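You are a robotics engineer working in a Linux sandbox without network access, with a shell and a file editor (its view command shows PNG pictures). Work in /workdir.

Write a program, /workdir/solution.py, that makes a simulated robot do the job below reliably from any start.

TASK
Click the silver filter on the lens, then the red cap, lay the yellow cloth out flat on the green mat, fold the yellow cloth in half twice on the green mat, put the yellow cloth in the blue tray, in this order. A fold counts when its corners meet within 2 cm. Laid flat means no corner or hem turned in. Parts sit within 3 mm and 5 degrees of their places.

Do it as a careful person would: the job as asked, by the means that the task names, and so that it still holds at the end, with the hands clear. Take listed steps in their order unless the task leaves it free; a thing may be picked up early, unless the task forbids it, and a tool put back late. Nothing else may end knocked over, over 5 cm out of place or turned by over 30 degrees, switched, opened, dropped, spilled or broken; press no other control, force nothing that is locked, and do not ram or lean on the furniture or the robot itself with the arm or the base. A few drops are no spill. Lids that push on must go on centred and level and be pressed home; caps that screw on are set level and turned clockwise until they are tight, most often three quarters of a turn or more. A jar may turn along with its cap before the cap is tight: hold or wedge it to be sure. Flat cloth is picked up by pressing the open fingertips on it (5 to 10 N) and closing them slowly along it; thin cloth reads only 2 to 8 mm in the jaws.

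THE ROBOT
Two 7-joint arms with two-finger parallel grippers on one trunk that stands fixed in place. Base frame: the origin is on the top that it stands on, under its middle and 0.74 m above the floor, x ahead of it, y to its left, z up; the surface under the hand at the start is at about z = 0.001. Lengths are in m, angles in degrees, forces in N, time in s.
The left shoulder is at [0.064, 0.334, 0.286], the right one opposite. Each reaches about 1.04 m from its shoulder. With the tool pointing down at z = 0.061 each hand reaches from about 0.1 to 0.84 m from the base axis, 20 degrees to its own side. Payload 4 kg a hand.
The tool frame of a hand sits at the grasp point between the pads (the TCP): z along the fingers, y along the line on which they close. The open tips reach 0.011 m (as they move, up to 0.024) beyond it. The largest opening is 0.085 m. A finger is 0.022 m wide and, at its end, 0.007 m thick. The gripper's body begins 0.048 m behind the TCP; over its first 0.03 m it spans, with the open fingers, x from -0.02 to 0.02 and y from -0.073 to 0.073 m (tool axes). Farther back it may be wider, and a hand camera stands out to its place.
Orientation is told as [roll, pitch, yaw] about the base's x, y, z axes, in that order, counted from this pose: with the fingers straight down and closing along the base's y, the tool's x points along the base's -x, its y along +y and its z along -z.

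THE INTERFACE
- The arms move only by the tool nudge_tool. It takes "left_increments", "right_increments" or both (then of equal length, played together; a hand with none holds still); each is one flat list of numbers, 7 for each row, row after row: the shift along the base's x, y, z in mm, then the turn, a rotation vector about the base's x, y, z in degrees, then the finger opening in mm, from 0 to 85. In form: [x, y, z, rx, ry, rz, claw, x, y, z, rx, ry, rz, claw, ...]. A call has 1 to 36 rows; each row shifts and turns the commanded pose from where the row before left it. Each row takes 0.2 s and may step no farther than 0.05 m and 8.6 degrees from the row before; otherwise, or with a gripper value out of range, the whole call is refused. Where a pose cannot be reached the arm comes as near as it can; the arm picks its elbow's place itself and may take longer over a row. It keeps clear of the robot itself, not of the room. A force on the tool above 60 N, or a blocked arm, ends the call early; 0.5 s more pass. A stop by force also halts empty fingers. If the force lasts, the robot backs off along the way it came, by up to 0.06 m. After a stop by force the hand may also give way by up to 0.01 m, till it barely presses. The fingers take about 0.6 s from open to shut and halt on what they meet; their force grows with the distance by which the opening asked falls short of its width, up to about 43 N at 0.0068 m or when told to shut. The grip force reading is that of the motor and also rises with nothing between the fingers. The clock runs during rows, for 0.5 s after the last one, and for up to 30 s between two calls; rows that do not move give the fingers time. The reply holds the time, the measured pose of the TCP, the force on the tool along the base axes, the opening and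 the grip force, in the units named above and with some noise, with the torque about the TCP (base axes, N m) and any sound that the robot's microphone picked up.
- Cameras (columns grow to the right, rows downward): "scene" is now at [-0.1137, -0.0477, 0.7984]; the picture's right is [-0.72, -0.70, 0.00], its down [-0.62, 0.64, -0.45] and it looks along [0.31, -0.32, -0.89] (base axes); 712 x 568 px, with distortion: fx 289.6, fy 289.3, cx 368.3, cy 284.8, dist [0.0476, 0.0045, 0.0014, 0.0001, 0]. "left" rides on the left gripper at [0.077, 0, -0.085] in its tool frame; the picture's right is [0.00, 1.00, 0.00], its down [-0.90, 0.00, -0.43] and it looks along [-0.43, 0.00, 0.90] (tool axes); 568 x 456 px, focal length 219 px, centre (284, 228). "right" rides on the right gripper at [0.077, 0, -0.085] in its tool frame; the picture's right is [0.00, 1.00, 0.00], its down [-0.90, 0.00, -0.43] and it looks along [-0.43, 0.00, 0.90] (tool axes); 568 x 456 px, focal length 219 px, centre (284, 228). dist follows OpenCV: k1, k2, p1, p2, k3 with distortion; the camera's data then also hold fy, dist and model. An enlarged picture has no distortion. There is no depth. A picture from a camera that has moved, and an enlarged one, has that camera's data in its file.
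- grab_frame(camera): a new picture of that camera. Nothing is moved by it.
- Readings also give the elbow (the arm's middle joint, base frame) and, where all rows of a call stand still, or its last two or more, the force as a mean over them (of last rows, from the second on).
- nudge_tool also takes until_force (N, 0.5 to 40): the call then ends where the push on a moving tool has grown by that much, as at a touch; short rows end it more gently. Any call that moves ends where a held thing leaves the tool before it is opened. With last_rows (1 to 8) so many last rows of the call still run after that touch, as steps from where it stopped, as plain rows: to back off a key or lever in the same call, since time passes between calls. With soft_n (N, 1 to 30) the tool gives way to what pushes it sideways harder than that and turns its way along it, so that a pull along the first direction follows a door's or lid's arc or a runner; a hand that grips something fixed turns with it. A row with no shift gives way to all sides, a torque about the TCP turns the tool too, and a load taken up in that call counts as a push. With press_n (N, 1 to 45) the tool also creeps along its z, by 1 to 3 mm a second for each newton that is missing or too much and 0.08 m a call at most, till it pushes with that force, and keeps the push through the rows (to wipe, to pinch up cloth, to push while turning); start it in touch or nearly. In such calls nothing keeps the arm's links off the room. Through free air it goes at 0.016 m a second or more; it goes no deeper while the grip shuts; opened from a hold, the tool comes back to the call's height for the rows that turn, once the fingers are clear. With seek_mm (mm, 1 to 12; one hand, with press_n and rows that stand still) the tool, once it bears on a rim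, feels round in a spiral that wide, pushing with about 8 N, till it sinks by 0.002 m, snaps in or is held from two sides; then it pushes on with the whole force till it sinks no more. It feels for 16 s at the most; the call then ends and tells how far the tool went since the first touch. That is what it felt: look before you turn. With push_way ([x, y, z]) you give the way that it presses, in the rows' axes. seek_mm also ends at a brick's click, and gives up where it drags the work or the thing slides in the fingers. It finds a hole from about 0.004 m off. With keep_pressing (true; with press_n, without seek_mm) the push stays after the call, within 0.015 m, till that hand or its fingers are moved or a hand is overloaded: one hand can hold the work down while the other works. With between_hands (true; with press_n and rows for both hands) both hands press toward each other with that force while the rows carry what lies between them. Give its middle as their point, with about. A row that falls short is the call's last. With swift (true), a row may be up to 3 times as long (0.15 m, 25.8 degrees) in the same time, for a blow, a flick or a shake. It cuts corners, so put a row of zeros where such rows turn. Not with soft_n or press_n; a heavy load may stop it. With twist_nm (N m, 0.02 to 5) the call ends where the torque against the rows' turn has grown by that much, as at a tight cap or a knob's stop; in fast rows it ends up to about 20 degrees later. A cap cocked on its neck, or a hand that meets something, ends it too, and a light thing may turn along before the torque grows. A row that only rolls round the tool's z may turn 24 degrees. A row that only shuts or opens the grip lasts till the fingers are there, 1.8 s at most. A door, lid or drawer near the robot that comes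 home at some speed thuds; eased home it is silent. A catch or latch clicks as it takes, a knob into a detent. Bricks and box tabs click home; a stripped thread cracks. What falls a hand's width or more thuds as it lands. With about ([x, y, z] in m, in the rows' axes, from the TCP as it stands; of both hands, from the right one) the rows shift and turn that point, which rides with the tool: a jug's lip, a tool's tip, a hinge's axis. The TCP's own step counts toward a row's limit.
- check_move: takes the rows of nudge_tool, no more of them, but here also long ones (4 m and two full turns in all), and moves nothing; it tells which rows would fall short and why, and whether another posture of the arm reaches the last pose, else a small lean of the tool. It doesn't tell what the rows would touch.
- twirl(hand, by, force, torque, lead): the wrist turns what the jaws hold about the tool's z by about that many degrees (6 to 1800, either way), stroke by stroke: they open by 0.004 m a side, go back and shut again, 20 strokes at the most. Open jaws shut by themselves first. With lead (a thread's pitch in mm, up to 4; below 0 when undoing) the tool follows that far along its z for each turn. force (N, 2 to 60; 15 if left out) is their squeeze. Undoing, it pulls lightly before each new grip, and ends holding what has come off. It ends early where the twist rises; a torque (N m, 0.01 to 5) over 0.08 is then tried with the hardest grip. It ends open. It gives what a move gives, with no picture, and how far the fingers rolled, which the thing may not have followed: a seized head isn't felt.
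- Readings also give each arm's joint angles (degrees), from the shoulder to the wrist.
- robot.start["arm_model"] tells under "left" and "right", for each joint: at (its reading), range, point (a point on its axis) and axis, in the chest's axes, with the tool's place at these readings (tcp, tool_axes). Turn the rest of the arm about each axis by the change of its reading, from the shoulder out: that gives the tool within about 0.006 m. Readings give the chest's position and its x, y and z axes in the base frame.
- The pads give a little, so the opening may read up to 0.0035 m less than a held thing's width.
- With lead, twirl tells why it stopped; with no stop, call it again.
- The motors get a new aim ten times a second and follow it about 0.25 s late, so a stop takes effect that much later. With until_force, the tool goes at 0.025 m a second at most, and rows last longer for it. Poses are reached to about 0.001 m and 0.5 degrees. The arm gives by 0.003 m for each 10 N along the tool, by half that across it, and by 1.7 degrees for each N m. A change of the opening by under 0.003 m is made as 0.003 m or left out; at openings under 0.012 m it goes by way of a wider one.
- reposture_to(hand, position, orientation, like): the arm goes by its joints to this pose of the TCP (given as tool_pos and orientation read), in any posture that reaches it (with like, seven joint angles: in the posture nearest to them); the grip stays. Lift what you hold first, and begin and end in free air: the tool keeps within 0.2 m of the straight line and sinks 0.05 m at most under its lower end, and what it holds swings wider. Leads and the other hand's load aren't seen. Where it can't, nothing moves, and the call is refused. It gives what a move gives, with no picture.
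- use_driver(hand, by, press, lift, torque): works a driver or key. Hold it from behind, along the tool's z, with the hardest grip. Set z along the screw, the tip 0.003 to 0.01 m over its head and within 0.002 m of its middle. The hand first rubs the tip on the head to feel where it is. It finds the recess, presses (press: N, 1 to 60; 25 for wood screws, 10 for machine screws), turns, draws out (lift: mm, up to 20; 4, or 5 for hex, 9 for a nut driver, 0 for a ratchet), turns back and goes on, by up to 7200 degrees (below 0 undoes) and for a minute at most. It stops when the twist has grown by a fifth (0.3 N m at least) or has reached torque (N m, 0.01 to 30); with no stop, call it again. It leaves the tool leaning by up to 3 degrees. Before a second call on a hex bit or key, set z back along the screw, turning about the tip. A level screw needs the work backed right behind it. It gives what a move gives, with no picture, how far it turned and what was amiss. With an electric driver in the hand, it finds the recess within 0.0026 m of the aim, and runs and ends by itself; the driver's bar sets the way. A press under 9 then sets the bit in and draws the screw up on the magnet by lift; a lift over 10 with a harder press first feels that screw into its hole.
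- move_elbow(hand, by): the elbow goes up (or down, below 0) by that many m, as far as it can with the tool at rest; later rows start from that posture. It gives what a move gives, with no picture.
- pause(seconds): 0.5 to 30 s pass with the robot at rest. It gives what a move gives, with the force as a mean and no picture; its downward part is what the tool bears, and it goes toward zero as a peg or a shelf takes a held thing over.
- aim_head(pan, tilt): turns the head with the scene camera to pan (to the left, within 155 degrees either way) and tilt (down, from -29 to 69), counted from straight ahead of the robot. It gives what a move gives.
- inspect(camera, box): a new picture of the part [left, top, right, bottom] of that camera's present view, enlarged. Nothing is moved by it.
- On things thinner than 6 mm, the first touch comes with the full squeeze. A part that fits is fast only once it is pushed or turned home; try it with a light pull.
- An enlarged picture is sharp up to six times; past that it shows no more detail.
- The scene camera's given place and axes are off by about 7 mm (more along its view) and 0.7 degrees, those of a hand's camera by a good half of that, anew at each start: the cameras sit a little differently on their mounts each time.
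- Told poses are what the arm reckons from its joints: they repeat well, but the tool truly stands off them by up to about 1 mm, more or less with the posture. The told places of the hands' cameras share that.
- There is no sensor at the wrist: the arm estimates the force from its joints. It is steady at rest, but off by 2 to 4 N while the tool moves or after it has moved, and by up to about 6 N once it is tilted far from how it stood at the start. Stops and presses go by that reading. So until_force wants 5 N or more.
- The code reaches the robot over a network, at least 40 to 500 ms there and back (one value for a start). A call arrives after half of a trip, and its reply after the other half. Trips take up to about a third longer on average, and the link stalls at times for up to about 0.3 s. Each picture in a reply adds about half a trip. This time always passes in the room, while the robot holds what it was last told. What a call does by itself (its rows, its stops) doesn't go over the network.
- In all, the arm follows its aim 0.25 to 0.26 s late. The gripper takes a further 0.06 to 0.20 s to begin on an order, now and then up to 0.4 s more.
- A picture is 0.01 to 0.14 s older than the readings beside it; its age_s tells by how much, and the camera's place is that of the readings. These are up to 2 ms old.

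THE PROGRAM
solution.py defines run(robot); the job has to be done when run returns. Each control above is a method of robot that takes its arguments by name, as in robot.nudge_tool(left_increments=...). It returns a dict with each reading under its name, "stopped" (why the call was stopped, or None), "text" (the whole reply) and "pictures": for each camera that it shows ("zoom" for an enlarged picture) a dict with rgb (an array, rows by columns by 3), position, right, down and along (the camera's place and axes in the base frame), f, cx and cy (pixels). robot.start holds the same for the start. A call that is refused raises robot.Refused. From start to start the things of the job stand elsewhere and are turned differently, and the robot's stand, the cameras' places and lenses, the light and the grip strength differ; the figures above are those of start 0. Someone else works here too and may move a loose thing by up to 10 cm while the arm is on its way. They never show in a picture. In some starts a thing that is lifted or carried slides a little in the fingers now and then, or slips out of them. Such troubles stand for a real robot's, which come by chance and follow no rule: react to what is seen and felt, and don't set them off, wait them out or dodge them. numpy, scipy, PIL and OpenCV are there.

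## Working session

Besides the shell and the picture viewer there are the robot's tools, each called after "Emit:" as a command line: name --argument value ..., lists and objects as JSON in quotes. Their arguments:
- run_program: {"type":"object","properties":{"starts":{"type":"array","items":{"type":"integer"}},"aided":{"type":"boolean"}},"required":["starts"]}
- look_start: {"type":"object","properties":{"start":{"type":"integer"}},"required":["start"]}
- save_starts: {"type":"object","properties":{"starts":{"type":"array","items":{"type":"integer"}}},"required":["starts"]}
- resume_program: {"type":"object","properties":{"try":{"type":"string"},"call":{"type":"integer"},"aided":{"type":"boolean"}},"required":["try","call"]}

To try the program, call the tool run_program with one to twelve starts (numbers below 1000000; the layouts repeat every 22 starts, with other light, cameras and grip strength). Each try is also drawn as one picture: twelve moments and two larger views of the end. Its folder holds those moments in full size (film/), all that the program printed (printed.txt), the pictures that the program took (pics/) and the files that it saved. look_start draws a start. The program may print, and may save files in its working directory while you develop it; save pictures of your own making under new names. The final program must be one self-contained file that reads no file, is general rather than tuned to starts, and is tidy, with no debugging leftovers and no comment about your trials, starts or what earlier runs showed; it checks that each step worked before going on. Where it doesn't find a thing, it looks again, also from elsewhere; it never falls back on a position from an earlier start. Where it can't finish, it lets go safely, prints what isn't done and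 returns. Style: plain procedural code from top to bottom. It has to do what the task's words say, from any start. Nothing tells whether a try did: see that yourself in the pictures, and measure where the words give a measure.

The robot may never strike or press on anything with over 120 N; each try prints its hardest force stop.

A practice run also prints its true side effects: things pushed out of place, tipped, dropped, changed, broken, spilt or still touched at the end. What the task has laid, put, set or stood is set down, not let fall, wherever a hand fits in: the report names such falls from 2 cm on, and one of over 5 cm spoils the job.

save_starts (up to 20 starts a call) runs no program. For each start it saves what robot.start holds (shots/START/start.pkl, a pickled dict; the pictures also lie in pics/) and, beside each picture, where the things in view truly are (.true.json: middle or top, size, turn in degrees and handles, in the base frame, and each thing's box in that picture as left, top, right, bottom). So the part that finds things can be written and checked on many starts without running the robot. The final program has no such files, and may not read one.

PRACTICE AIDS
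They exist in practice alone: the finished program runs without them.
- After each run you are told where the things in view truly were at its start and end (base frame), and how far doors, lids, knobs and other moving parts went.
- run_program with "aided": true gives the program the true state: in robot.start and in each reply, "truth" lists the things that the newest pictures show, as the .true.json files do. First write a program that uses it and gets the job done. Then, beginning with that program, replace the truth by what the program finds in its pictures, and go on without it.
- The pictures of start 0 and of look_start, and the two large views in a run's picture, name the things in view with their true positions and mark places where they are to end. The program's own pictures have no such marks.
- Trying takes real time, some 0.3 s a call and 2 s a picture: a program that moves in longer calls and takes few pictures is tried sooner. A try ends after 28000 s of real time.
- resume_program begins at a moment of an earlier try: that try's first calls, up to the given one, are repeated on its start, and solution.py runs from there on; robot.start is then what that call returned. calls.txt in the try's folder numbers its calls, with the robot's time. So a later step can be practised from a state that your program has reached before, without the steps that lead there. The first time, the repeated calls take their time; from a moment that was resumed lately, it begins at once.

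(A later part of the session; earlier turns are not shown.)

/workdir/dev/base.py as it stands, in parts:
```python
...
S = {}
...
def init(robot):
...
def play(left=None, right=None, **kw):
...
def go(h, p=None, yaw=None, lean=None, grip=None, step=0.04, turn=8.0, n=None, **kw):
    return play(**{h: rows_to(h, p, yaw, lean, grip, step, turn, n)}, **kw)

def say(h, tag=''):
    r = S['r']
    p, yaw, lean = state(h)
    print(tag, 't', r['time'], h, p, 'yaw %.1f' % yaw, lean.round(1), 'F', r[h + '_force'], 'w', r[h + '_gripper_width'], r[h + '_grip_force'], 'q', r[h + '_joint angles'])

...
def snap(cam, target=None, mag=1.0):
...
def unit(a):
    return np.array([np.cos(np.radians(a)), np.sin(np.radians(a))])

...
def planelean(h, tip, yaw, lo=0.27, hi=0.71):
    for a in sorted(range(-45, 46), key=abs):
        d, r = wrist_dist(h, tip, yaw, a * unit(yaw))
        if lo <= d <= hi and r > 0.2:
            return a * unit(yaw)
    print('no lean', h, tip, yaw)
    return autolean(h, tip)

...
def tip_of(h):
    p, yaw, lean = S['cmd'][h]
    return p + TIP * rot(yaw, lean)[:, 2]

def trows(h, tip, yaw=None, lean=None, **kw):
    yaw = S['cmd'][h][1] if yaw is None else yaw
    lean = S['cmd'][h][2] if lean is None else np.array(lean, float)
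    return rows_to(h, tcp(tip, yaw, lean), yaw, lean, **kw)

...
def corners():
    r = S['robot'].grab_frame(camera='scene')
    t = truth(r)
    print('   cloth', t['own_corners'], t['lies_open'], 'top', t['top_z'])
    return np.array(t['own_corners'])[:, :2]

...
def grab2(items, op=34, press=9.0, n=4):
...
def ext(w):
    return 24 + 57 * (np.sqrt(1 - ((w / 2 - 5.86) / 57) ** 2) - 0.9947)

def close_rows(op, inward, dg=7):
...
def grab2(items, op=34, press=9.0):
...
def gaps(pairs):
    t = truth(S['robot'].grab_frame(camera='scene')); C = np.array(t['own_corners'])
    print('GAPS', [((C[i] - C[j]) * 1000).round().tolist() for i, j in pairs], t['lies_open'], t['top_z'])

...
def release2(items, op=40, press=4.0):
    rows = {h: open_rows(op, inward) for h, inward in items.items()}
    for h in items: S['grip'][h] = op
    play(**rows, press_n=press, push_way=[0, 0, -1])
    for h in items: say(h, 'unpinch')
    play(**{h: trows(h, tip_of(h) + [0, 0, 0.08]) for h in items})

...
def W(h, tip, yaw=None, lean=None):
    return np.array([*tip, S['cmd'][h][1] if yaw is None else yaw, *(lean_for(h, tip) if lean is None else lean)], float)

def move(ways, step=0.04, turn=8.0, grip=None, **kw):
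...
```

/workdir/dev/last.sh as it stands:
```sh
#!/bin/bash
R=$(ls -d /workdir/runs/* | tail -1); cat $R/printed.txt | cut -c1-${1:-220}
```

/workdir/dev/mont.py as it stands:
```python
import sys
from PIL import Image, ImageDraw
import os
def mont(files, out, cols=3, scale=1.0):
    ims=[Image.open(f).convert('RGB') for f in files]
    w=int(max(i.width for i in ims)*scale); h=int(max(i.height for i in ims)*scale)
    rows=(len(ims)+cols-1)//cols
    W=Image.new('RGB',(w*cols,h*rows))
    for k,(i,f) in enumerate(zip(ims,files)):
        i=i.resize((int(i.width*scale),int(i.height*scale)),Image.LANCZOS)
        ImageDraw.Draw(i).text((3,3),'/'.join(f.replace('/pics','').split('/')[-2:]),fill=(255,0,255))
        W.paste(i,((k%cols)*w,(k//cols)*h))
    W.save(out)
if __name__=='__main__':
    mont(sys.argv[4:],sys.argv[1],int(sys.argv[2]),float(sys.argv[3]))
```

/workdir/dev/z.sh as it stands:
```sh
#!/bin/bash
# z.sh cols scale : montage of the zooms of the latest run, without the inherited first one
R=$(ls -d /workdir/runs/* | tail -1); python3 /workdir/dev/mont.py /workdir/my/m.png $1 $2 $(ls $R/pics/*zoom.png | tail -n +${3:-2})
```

View /workdir/my/m.png

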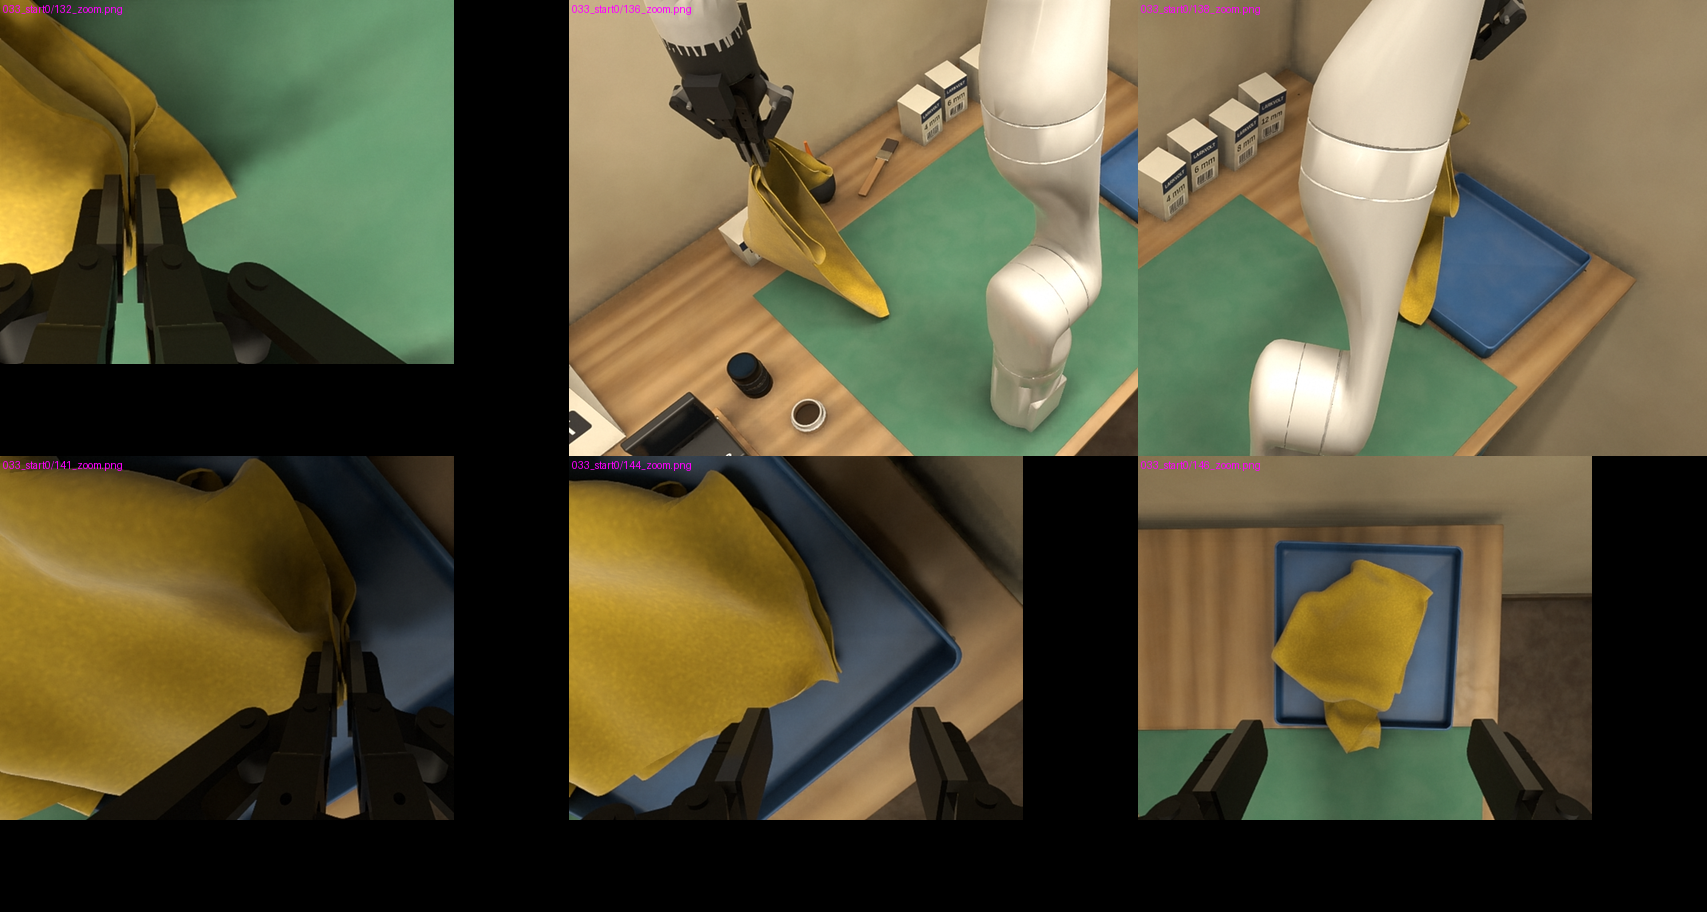

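```bash
cd /workdir && cat > dev/e20.py <<'EOF'
def run(robot):
    init(robot)
    C = corners()
    K = C.mean(0)
    go('left', [0.4, -0.1, 0.2]); go('left', [0.4, 0.2, 0.3])
    op = OP
    P = K + OFF
    move({'right': [W('right', [0.33, -0.45, 0.14], 250), W('right', [*P, 0.12], YAW)]})
    grab2({'right': (P, YAW, None)}, op=op, press=10)
    snap('right', [*P, 0], 1.5); snap('scene', [*P, 0], 4)
    t = tip_of('right')
    move({'right': [W('right', [*t[:2], 0.13])]}, 0.02)
    snap('scene', [*P, 0.08], 4)
    T = np.array([0.14, -0.83]); E = T + OFF - 0.088
    move({'right': [W('right', [0.33, -0.55, 0.13]), W('right', [*E, 0.13], YAW - 3)]}, 0.03)
    snap('right', [*T, 0], 1.5)
    move({'right': [W('right', [*E, 0.014])]}, 0.012)
    snap('right', [*T, 0], 1.5)
    say('right')
    release2({'right': None}, op=op)
    go('right', [0.14, -0.78, 0.3], 90, [0, -20], grip=85)
    snap('right', [*T, 0], 2)
    gaps([(1, 0), (2, 3), (3, 0), (2, 1)])
OP = 85; YAW = 180; OFF = np.array([0.088, 0.088])
EOF
cat dev/base.py dev/e20.py > solution.py
```

```text
(no output)
```

Emit:
resume_program --try "runs/031_start0" --call 93 --aided true

```text
start 0: the program ran to its end; ended at 202 s after 22 calls; force stops 0; side effects: none; picture: runs/034_start0/film.png
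truly, at the start (base frame, m): zoom lens middle [0.356, -0.072, 0.033], turned 12.0 degrees; silver filter middle [0.258, -0.094, 0.011], turned -125.0 degrees; red cap middle [0.036, -0.14, 0.008], turned 4.0 degrees; yellow cloth middle [0.236, -0.431, 0.012], its own corners [[0.076, -0.447, 0.014], [0.157, -0.63, 0.003], [0.346, -0.377, 0.003], [0.374, -0.277, 0.01]], 43% lying open; green mat top [0.228, -0.43, 0.002], turned 90.0 degrees; lens tray top [0.14, -0.83, 0.004], turned -93.0 degrees; dust blower middle [0.568, -0.37, 0.063], turned 90.0 degrees; white stock carton middle [0.558, -0.6, 0.038], turned -84.0 degrees; dusting brush middle [0.548, -0.481, 0.004], turned -65.0 degrees; white stock carton middle [0.57, -0.678, 0.038], turned -93.0 degrees; white stock carton middle [0.563, -0.24, 0.03], turned -86.0 degrees; white stock carton middle [0.558, -0.756, 0.038], turned -88.0 degrees
truly, at the end (base frame, m): zoom lens middle [0.356, -0.072, 0.033], turned 12.0 degrees; silver filter middle [0.258, -0.094, 0.011], turned -125.0 degrees; red cap middle [0.036, -0.14, 0.008], turned 4.0 degrees; yellow cloth middle [0.133, -0.837, 0.017], its own corners [[0.044, -0.828, 0.005], [0.065, -0.855, 0.005], [0.045, -0.899, 0.005], [0.045, -0.906, 0.005]], 20% lying open; green mat top [0.228, -0.43, 0.002], turned 90.0 degrees; lens tray top [0.14, -0.83, 0.004], turned -93.0 degrees; wiring chart middle [0.517, 0.315, 0.133], turned -90.0 degrees; blue tray middle [0.14, -0.83, 0.014], turned -93.0 degrees; blue patch plug middle [0.138, 0.095, 0.008], turned -25.0 degrees; green patch plug middle [0.103, 0.12, 0.008], turned -25.0 degrees
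   cloth [[0.28, -0.374, 0.005], [0.286, -0.374, 0.011], [0.28, -0.37, 0.01], [0.282, -0.37, 0.017]] 0.25 top 0.026
pinch t 176.9 right [ 0.3705 -0.2817  0.0303] yaw 180.2 [0.8 0.3] F [-1.6, 1.9, 11.3] w 0.0051 27.1 q [4.9, 32.4, -4.7, 131.9, 9.1, 15.2, -17.4]
   cloth [[0.286, -0.362, 0.006], [0.293, -0.358, 0.013], [0.293, -0.353, 0.013], [0.297, -0.353, 0.015]] 0.19 top 0.042
   cloth [[0.286, -0.362, 0.006], [0.293, -0.358, 0.013], [0.293, -0.353, 0.013], [0.297, -0.353, 0.015]] 0.19 top 0.042
   cloth [[0.279, -0.296, 0.052], [0.289, -0.306, 0.057], [0.282, -0.306, 0.071], [0.284, -0.303, 0.081]] 0.09 top 0.161
   cloth [[0.051, -0.848, 0.057], [0.059, -0.853, 0.061], [0.053, -0.852, 0.075], [0.055, -0.849, 0.084]] 0.09 top 0.163
   cloth [[0.046, -0.829, 0.005], [0.067, -0.855, 0.005], [0.052, -0.886, 0.009], [0.058, -0.888, 0.009]] 0.14 top 0.055
 t 188.1 right [ 0.1408 -0.8297  0.0403] yaw 177.1 [-0.  -0.1] F [-1.7, 0.1, 5.9] w 0.0051 26.0 q [-77.6, 44.7, 5.4, 93.6, -5.7, 41.8, 82.8]
unpinch t 197.4 right [ 0.1402 -0.8295  0.0183] yaw 177.1 [-0.1  0.1] F [-0.8, -2.8, 2.7] w 0.0853 0.7 q [-77.8, 47.1, 5.1, 93.9, -5.8, 39.3, 82.9]
   cloth [[0.044, -0.828, 0.005], [0.065, -0.855, 0.005], [0.045, -0.899, 0.005], [0.045, -0.906, 0.005]] 0.2 top 0.048
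GAPS [[21.0, -27.0, 0.0], [0.0, 7.0, 0.0], [1.0, -78.0, 0.0], [-20.0, -44.0, 0.0]] 0.2 0.048
```

```bash
cd /workdir && dev/last.sh 260; dev/z.sh 3 0.8 1
```

```text
   cloth [[0.28, -0.374, 0.005], [0.286, -0.374, 0.011], [0.28, -0.37, 0.01], [0.282, -0.37, 0.017]] 0.25 top 0.026
pinch t 176.9 right [ 0.3705 -0.2817  0.0303] yaw 180.2 [0.8 0.3] F [-1.6, 1.9, 11.3] w 0.0051 27.1 q [4.9, 32.4, -4.7, 131.9, 9.1, 15.2, -17.4]
   cloth [[0.286, -0.362, 0.006], [0.293, -0.358, 0.013], [0.293, -0.353, 0.013], [0.297, -0.353, 0.015]] 0.19 top 0.042
   cloth [[0.286, -0.362, 0.006], [0.293, -0.358, 0.013], [0.293, -0.353, 0.013], [0.297, -0.353, 0.015]] 0.19 top 0.042
   cloth [[0.279, -0.296, 0.052], [0.289, -0.306, 0.057], [0.282, -0.306, 0.071], [0.284, -0.303, 0.081]] 0.09 top 0.161
   cloth [[0.051, -0.848, 0.057], [0.059, -0.853, 0.061], [0.053, -0.852, 0.075], [0.055, -0.849, 0.084]] 0.09 top 0.163
   cloth [[0.046, -0.829, 0.005], [0.067, -0.855, 0.005], [0.052, -0.886, 0.009], [0.058, -0.888, 0.009]] 0.14 top 0.055
 t 188.1 right [ 0.1408 -0.8297  0.0403] yaw 177.1 [-0.  -0.1] F [-1.7, 0.1, 5.9] w 0.0051 26.0 q [-77.6, 44.7, 5.4, 93.6, -5.7, 41.8, 82.8]
unpinch t 197.4 right [ 0.1402 -0.8295  0.0183] yaw 177.1 [-0.1  0.1] F [-0.8, -2.8, 2.7] w 0.0853 0.7 q [-77.8, 47.1, 5.1, 93.9, -5.8, 39.3, 82.9]
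   cloth [[0.044, -0.828, 0.005], [0.065, -0.855, 0.005], [0.045, -0.899, 0.005], [0.045, -0.906, 0.005]] 0.2 top 0.048
GAPS [[21.0, -27.0, 0.0], [0.0, 7.0, 0.0], [1.0, -78.0, 0.0], [-20.0, -44.0, 0.0]] 0.2 0.048
```

View /workdir/my/m.png

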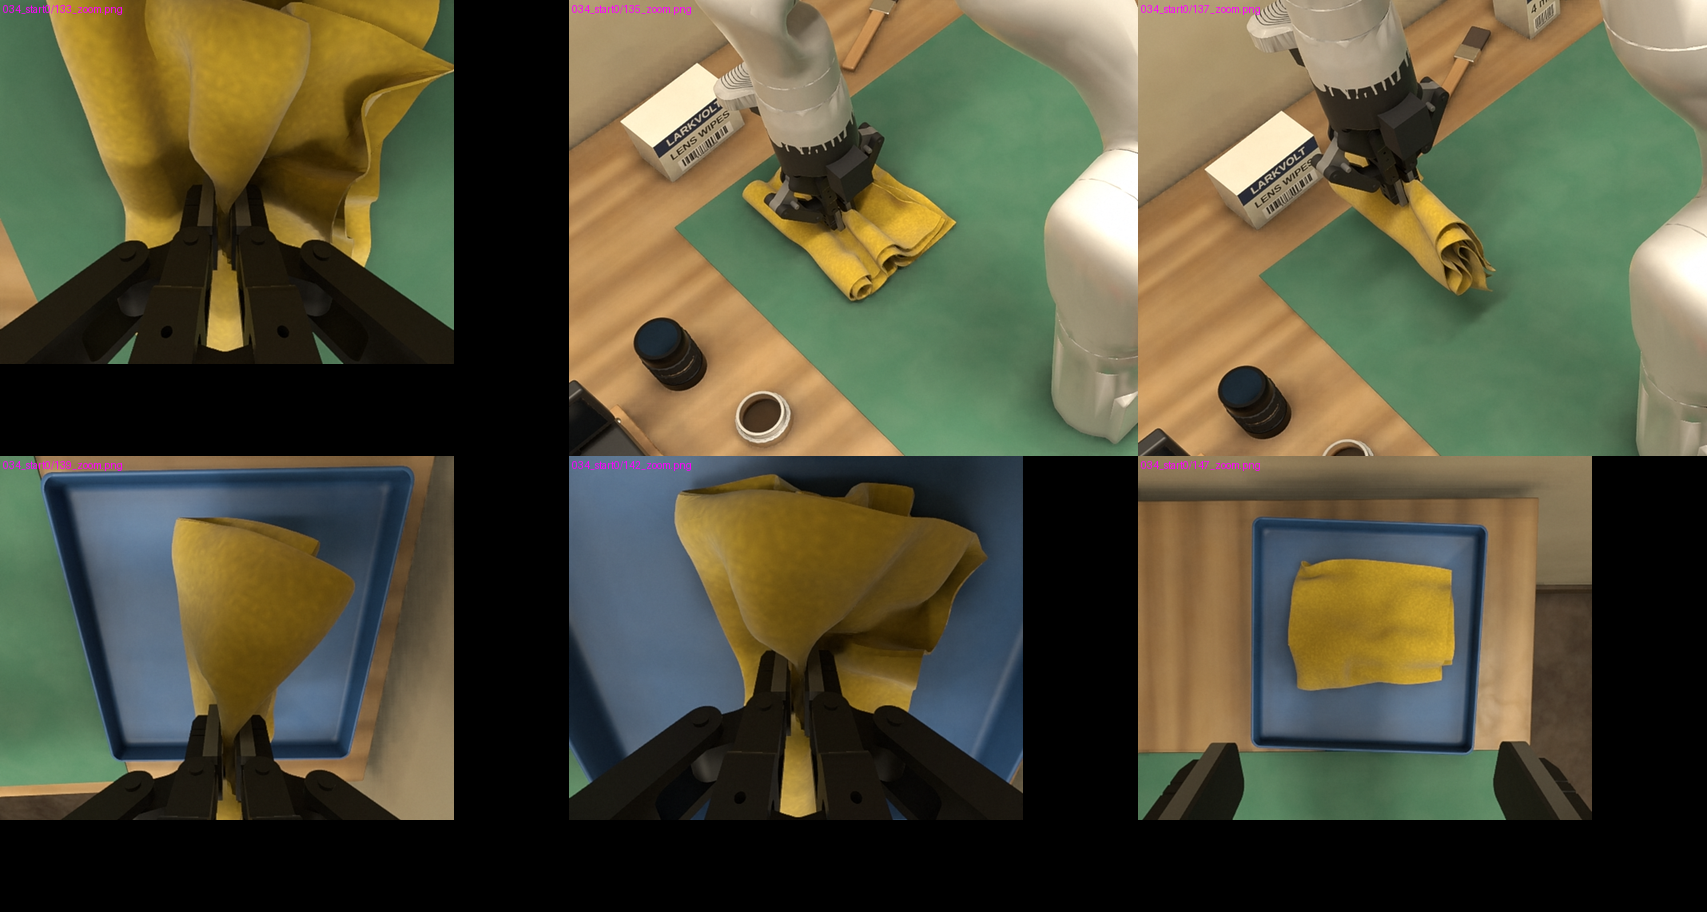

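```bash
cd /workdir && cat > dev/e21.py <<'EOF'
def run(robot):
    init(robot)
    C = corners()
    K = C.mean(0)
    go('left', [0.4, -0.1, 0.2]); go('left', [0.4, 0.2, 0.3])
    op = OP
    P = K + OFF
    move({'right': [W('right', [0.33, -0.45, 0.14], 250), W('right', [*P, 0.12], YAW)]})
    grab2({'right': (P, YAW, 90)}, op=op, press=10)
    snap('scene', [*P, 0], 4)
    t = tip_of('right')
    move({'right': [W('right', [t[0], t[1] + 0.01, 0.07]), W('right', [t[0], t[1] + 0.01, 0.17])]}, 0.02)
    snap('scene', [*P, 0.08], 4)
    T = np.array([0.14, -0.83]); E = T + t[:2] - K - [0.088, 0.092]
    move({'right': [W('right', [0.33, -0.55, 0.17]), W('right', [*(E + [0, 0.12]), 0.17], YAW - 3)]}, 0.03)
    snap('right', [*T, 0], 1.5)
    move({'right': [W('right', [*(E + [0, 0.10]), 0.12]), W('right', [*(E + [0, 0.04]), 0.07]), W('right', [*E, 0.014])]}, 0.012)
    snap('right', [*T, 0], 1.5)
    say('right')
    release2({'right': 90}, op=op)
    go('right', [0.14, -0.78, 0.3], 90, [0, -20], grip=85)
    snap('right', [*T, 0], 2)
    gaps([(1, 0), (2, 3), (3, 0), (2, 1)])
OP = 60; YAW = 180; OFF = np.array([0.075, 0.048])
EOF
cat dev/base.py dev/e21.py > solution.py
```

```text
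(no output)
```

Emit:
resume_program --try "runs/031_start0" --call 93 --aided true

```text
start 0: the program ran to its end; ended at 196 s after 21 calls; force stops 0; side effects: none; picture: runs/035_start0/film.png
truly, at the start (base frame, m): zoom lens middle [0.356, -0.072, 0.033], turned 12.0 degrees; silver filter middle [0.258, -0.094, 0.011], turned -125.0 degrees; red cap middle [0.036, -0.14, 0.008], turned 4.0 degrees; yellow cloth middle [0.236, -0.431, 0.012], its own corners [[0.076, -0.447, 0.014], [0.157, -0.63, 0.003], [0.346, -0.377, 0.003], [0.374, -0.277, 0.01]], 43% lying open; green mat top [0.228, -0.43, 0.002], turned 90.0 degrees; lens tray top [0.14, -0.83, 0.004], turned -93.0 degrees; dust blower middle [0.568, -0.37, 0.063], turned 90.0 degrees; white stock carton middle [0.558, -0.6, 0.038], turned -84.0 degrees; dusting brush middle [0.548, -0.481, 0.004], turned -65.0 degrees; white stock carton middle [0.57, -0.678, 0.038], turned -93.0 degrees; white stock carton middle [0.563, -0.24, 0.03], turned -86.0 degrees; white stock carton middle [0.558, -0.756, 0.038], turned -88.0 degrees
truly, at the end (base frame, m): zoom lens middle [0.356, -0.072, 0.033], turned 12.0 degrees; silver filter middle [0.258, -0.094, 0.011], turned -125.0 degrees; red cap middle [0.036, -0.14, 0.008], turned 4.0 degrees; yellow cloth middle [0.165, -0.739, 0.012], its own corners [[0.119, -0.557, 0.003], [0.144, -0.57, 0.003], [0.063, -0.844, 0.005], [0.053, -0.881, 0.005]], 45% lying open; green mat top [0.228, -0.43, 0.002], turned 90.0 degrees; lens tray top [0.14, -0.83, 0.004], turned -93.0 degrees; wiring chart middle [0.517, 0.315, 0.133], turned -90.0 degrees; blue tray middle [0.14, -0.83, 0.014], turned -93.0 degrees; blue patch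 plug middle [0.138, 0.095, 0.008], turned -25.0 degrees; green patch plug middle [0.103, 0.12, 0.008], turned -25.0 degrees
   cloth [[0.28, -0.374, 0.005], [0.286, -0.374, 0.011], [0.28, -0.37, 0.01], [0.282, -0.37, 0.017]] 0.25 top 0.026
pinch t 175.5 right [ 0.358  -0.2958  0.0302] yaw 179.8 [ 0.5 -0.7] F [-2.6, -5.4, 9.9] w 0.0085 43.6 q [1.1, 32.0, -7.8, 133.9, 19.3, 14.7, -26.7]
   cloth [[0.293, -0.363, 0.014], [0.308, -0.361, 0.02], [0.31, -0.352, 0.014], [0.294, -0.327, 0.035]] 0.22 top 0.035
   cloth [[0.288, -0.365, 0.01], [0.305, -0.363, 0.014], [0.288, -0.285, 0.126], [0.282, -0.294, 0.154]] 0.18 top 0.184
   cloth [[0.149, -0.519, 0.003], [0.167, -0.541, 0.003], [0.058, -0.73, 0.129], [0.053, -0.734, 0.156]] 0.31 top 0.186
   cloth [[0.12, -0.555, 0.003], [0.145, -0.569, 0.003], [0.069, -0.858, 0.005], [0.055, -0.862, 0.015]] 0.42 top 0.038
 t 187.9 right [ 0.1287 -0.8461  0.0388] yaw 177.0 [0.1 0.2] F [-2.7, -1.4, 1.7] w 0.0054 31.3 q [-80.4, 46.4, 3.8, 90.0, -4.2, 44.0, 83.0]
unpinch t 191.3 right [ 0.1291 -0.8769  0.0257] yaw 177.0 [0.2 0.4] F [-2.6, -1.0, 4.2] w 0.0609 1.3 q [-81.0, 50.7, 3.7, 83.0, -4.2, 46.8, 83.3]
   cloth [[0.119, -0.557, 0.003], [0.144, -0.57, 0.003], [0.063, -0.844, 0.005], [0.053, -0.881, 0.005]] 0.45 top 0.038
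GAPS [[25.0, -13.0, 0.0], [10.0, 37.0, 0.0], [-66.0, -324.0, 2.0], [-81.0, -274.0, 2.0]] 0.45 0.038
```

```bash
cd /workdir && dev/last.sh 260; dev/z.sh 3 0.8 1
```

```text
   cloth [[0.28, -0.374, 0.005], [0.286, -0.374, 0.011], [0.28, -0.37, 0.01], [0.282, -0.37, 0.017]] 0.25 top 0.026
pinch t 175.5 right [ 0.358  -0.2958  0.0302] yaw 179.8 [ 0.5 -0.7] F [-2.6, -5.4, 9.9] w 0.0085 43.6 q [1.1, 32.0, -7.8, 133.9, 19.3, 14.7, -26.7]
   cloth [[0.293, -0.363, 0.014], [0.308, -0.361, 0.02], [0.31, -0.352, 0.014], [0.294, -0.327, 0.035]] 0.22 top 0.035
   cloth [[0.288, -0.365, 0.01], [0.305, -0.363, 0.014], [0.288, -0.285, 0.126], [0.282, -0.294, 0.154]] 0.18 top 0.184
   cloth [[0.149, -0.519, 0.003], [0.167, -0.541, 0.003], [0.058, -0.73, 0.129], [0.053, -0.734, 0.156]] 0.31 top 0.186
   cloth [[0.12, -0.555, 0.003], [0.145, -0.569, 0.003], [0.069, -0.858, 0.005], [0.055, -0.862, 0.015]] 0.42 top 0.038
 t 187.9 right [ 0.1287 -0.8461  0.0388] yaw 177.0 [0.1 0.2] F [-2.7, -1.4, 1.7] w 0.0054 31.3 q [-80.4, 46.4, 3.8, 90.0, -4.2, 44.0, 83.0]
unpinch t 191.3 right [ 0.1291 -0.8769  0.0257] yaw 177.0 [0.2 0.4] F [-2.6, -1.0, 4.2] w 0.0609 1.3 q [-81.0, 50.7, 3.7, 83.0, -4.2, 46.8, 83.3]
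   cloth [[0.119, -0.557, 0.003], [0.144, -0.57, 0.003], [0.063, -0.844, 0.005], [0.053, -0.881, 0.005]] 0.45 top 0.038
GAPS [[25.0, -13.0, 0.0], [10.0, 37.0, 0.0], [-66.0, -324.0, 2.0], [-81.0, -274.0, 2.0]] 0.45 0.038
```

View /workdir/my/m.png

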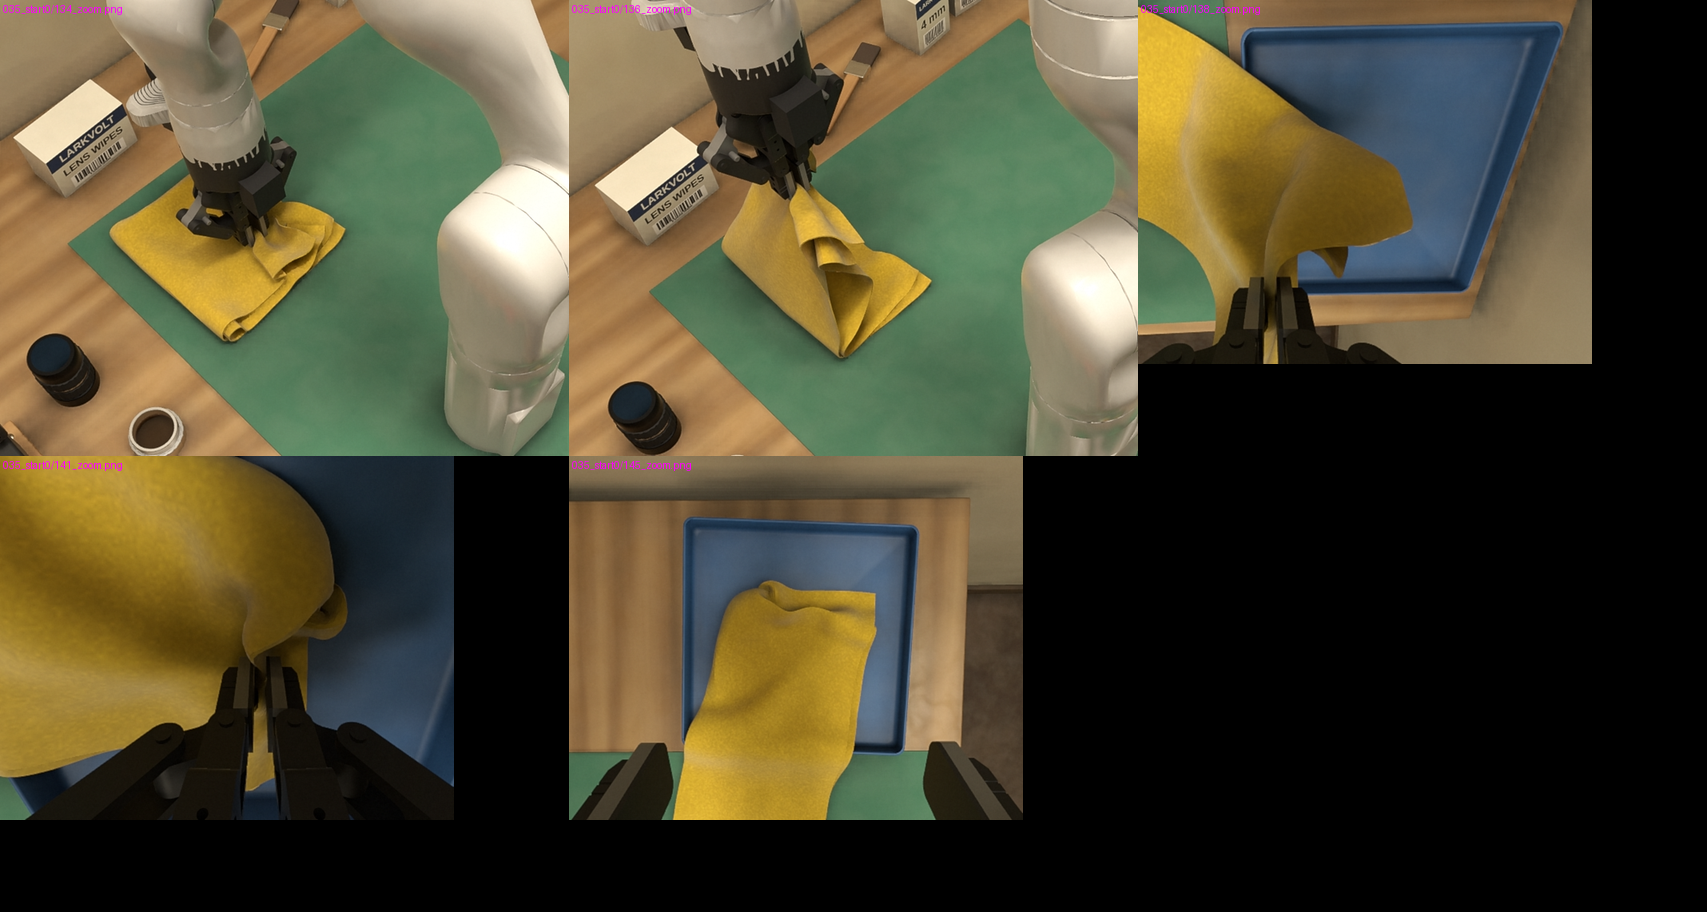

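```bash
cd /workdir && cat >> dev/base.py <<'EOF'

def grab3(h, P, yaw, inward, op=34, press=10, tilt=6, base=None):
    lean = (planelean(h, [*P, 0.003], yaw) if base is None else np.array(base)) + tilt * unit(inward)
    move({h: [W(h, [*P, 0.09], yaw, lean)]}, grip=op)
    dz = (ext(op) - 24) / 1000
    play(**{h: trows(h, [*P, 0.018 + dz])})
    play(**{h: trows(h, [*P, 0.005 + dz], n=2)})
    S['grip'][h] = 0.0
    play(**{h: close_rows(op, inward)}, press_n=press, push_way=[0, 0, -1])
    say(h, 'pinch')
EOF
cat > dev/e22.py <<'EOF'
def run(robot):
    init(robot)
    C = corners()
    K = C.mean(0)
    go('left', [0.4, -0.1, 0.2]); go('left', [0.4, 0.2, 0.3])
    op = 44
    P = K + [0.02, 0.036 - op / 2000]
    move({'right': [W('right', [0.33, -0.45, 0.14], 250), W('right', [*P, 0.12], YAW)]})
    grab3('right', P, YAW, 90, op=op, press=12, tilt=5, base=[0, 0])
    snap('scene', [*P, 0], 6); snap('right', [*P, 0], 2)
    t = tip_of('right')
    T = np.array([0.14, -0.83]); E = T + t[:2] - K - [0.088, 0.092]
    move({'right': [W('right', [t[0], t[1] - 0.03, 0.03]), W('right', [t[0] + 0.005, t[1] - 0.15, 0.045], YAW + 40), W('right', [*(E + [0.22, 0.25]), 0.055], YAW + 25)]}, 0.02)
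    snap('scene', [0.3, -0.55, 0.0], 3)
    move({'right': [W('right', [*(E + [0.16, 0.17]), 0.055], YAW + 5), W('right', [*(E + [0.05, 0.05]), 0.05], YAW - 3)]}, 0.02)
    snap('right', [*T, 0], 1.3)
    move({'right': [W('right', [*E, 0.012])]}, 0.012)
    snap('right', [*T, 0], 1.3)
    say('right')
    release2({'right': 90}, op=op)
    go('right', [0.14, -0.78, 0.3], 90, [0, -20], grip=85)
    snap('right', [*T, 0], 2)
    gaps([(1, 0), (2, 3), (3, 0), (2, 1)])
YAW = 180
EOF
cat dev/base.py dev/e22.py > solution.py
```

```text
(no output)
```

Emit:
resume_program --try "runs/031_start0" --call 93 --aided true

```text
start 0: the program ran to its end; ended at 195 s after 22 calls; force stops 0; side effects: none; picture: runs/036_start0/film.png
truly, at the start (base frame, m): zoom lens middle [0.356, -0.072, 0.033], turned 12.0 degrees; silver filter middle [0.258, -0.094, 0.011], turned -125.0 degrees; red cap middle [0.036, -0.14, 0.008], turned 4.0 degrees; yellow cloth middle [0.236, -0.431, 0.012], its own corners [[0.076, -0.447, 0.014], [0.157, -0.63, 0.003], [0.346, -0.377, 0.003], [0.374, -0.277, 0.01]], 43% lying open; green mat top [0.228, -0.43, 0.002], turned 90.0 degrees; lens tray top [0.14, -0.83, 0.004], turned -93.0 degrees; dust blower middle [0.568, -0.37, 0.063], turned 90.0 degrees; white stock carton middle [0.558, -0.6, 0.038], turned -84.0 degrees; dusting brush middle [0.548, -0.481, 0.004], turned -65.0 degrees; white stock carton middle [0.57, -0.678, 0.038], turned -93.0 degrees; white stock carton middle [0.563, -0.24, 0.03], turned -86.0 degrees; white stock carton middle [0.558, -0.756, 0.038], turned -88.0 degrees
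truly, at the end (base frame, m): zoom lens middle [0.356, -0.072, 0.033], turned 12.0 degrees; silver filter middle [0.258, -0.094, 0.011], turned -125.0 degrees; red cap middle [0.036, -0.14, 0.008], turned 4.0 degrees; yellow cloth middle [0.135, -0.828, 0.009], its own corners [[0.058, -0.91, 0.013], [0.062, -0.917, 0.01], [0.056, -0.91, 0.034], [0.06, -0.91, 0.037]], 26% lying open; green mat top [0.228, -0.43, 0.002], turned 90.0 degrees; lens tray top [0.14, -0.83, 0.004], turned -93.0 degrees; wiring chart middle [0.517, 0.315, 0.133], turned -90.0 degrees; blue tray middle [0.14, -0.83, 0.014], turned -93.0 degrees; blue patch plug middle [0.138, 0.095, 0.008], turned -25.0 degrees; green patch plug middle [0.103, 0.12, 0.008], turned -25.0 degrees
   cloth [[0.28, -0.374, 0.005], [0.286, -0.374, 0.011], [0.28, -0.37, 0.01], [0.282, -0.37, 0.017]] 0.25 top 0.026
pinch t 175.3 right [ 0.3033 -0.3399  0.0295] yaw 180.3 [0.2 4.7] F [-1.7, -6.8, 14.7] w 0.0065 19.6 q [-17.6, 30.8, -11.9, 143.3, 11.0, 7.1, -3.3]
   cloth [[0.289, -0.339, 0.013], [0.286, -0.341, 0.009], [0.287, -0.338, 0.033], [0.292, -0.338, 0.037]] 0.23 top 0.037
   cloth [[0.289, -0.339, 0.013], [0.286, -0.341, 0.009], [0.287, -0.339, 0.033], [0.292, -0.338, 0.037]] 0.23 top 0.037
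   cloth [[0.28, -0.642, 0.058], [0.278, -0.644, 0.054], [0.28, -0.642, 0.078], [0.283, -0.639, 0.082]] 0.23 top 0.082
   cloth [[0.11, -0.836, 0.058], [0.108, -0.837, 0.053], [0.111, -0.836, 0.078], [0.115, -0.835, 0.081]] 0.21 top 0.081
   cloth [[0.06, -0.889, 0.022], [0.058, -0.89, 0.018], [0.061, -0.888, 0.042], [0.065, -0.888, 0.046]] 0.25 top 0.046
 t 186.8 right [ 0.0731 -0.8893  0.0385] yaw 176.6 [ 0.2 -0. ] F [-2.4, -1.5, 3.4] w 0.0041 42.7 q [-97.7, 51.7, -16.2, 80.6, 16.3, 50.0, 73.4]
unpinch t 189.8 right [ 0.0735 -0.9107  0.0321] yaw 176.6 [0.2 0.2] F [-2.2, 0.8, 2.4] w 0.0439 0.2 q [-97.1, 54.6, -16.0, 75.2, 16.2, 52.7, 74.3]
   cloth [[0.058, -0.91, 0.013], [0.062, -0.917, 0.01], [0.056, -0.91, 0.034], [0.06, -0.91, 0.037]] 0.26 top 0.037
GAPS [[4.0, -7.0, -3.0], [-4.0, 0.0, -3.0], [2.0, 0.0, 24.0], [-6.0, 7.0, 24.0]] 0.26 0.037
```

```bash
cd /workdir && dev/last.sh 260 | tail -1; dev/z.sh 3 0.8 1
```

```text
GAPS [[4.0, -7.0, -3.0], [-4.0, 0.0, -3.0], [2.0, 0.0, 24.0], [-6.0, 7.0, 24.0]] 0.26 0.037
```

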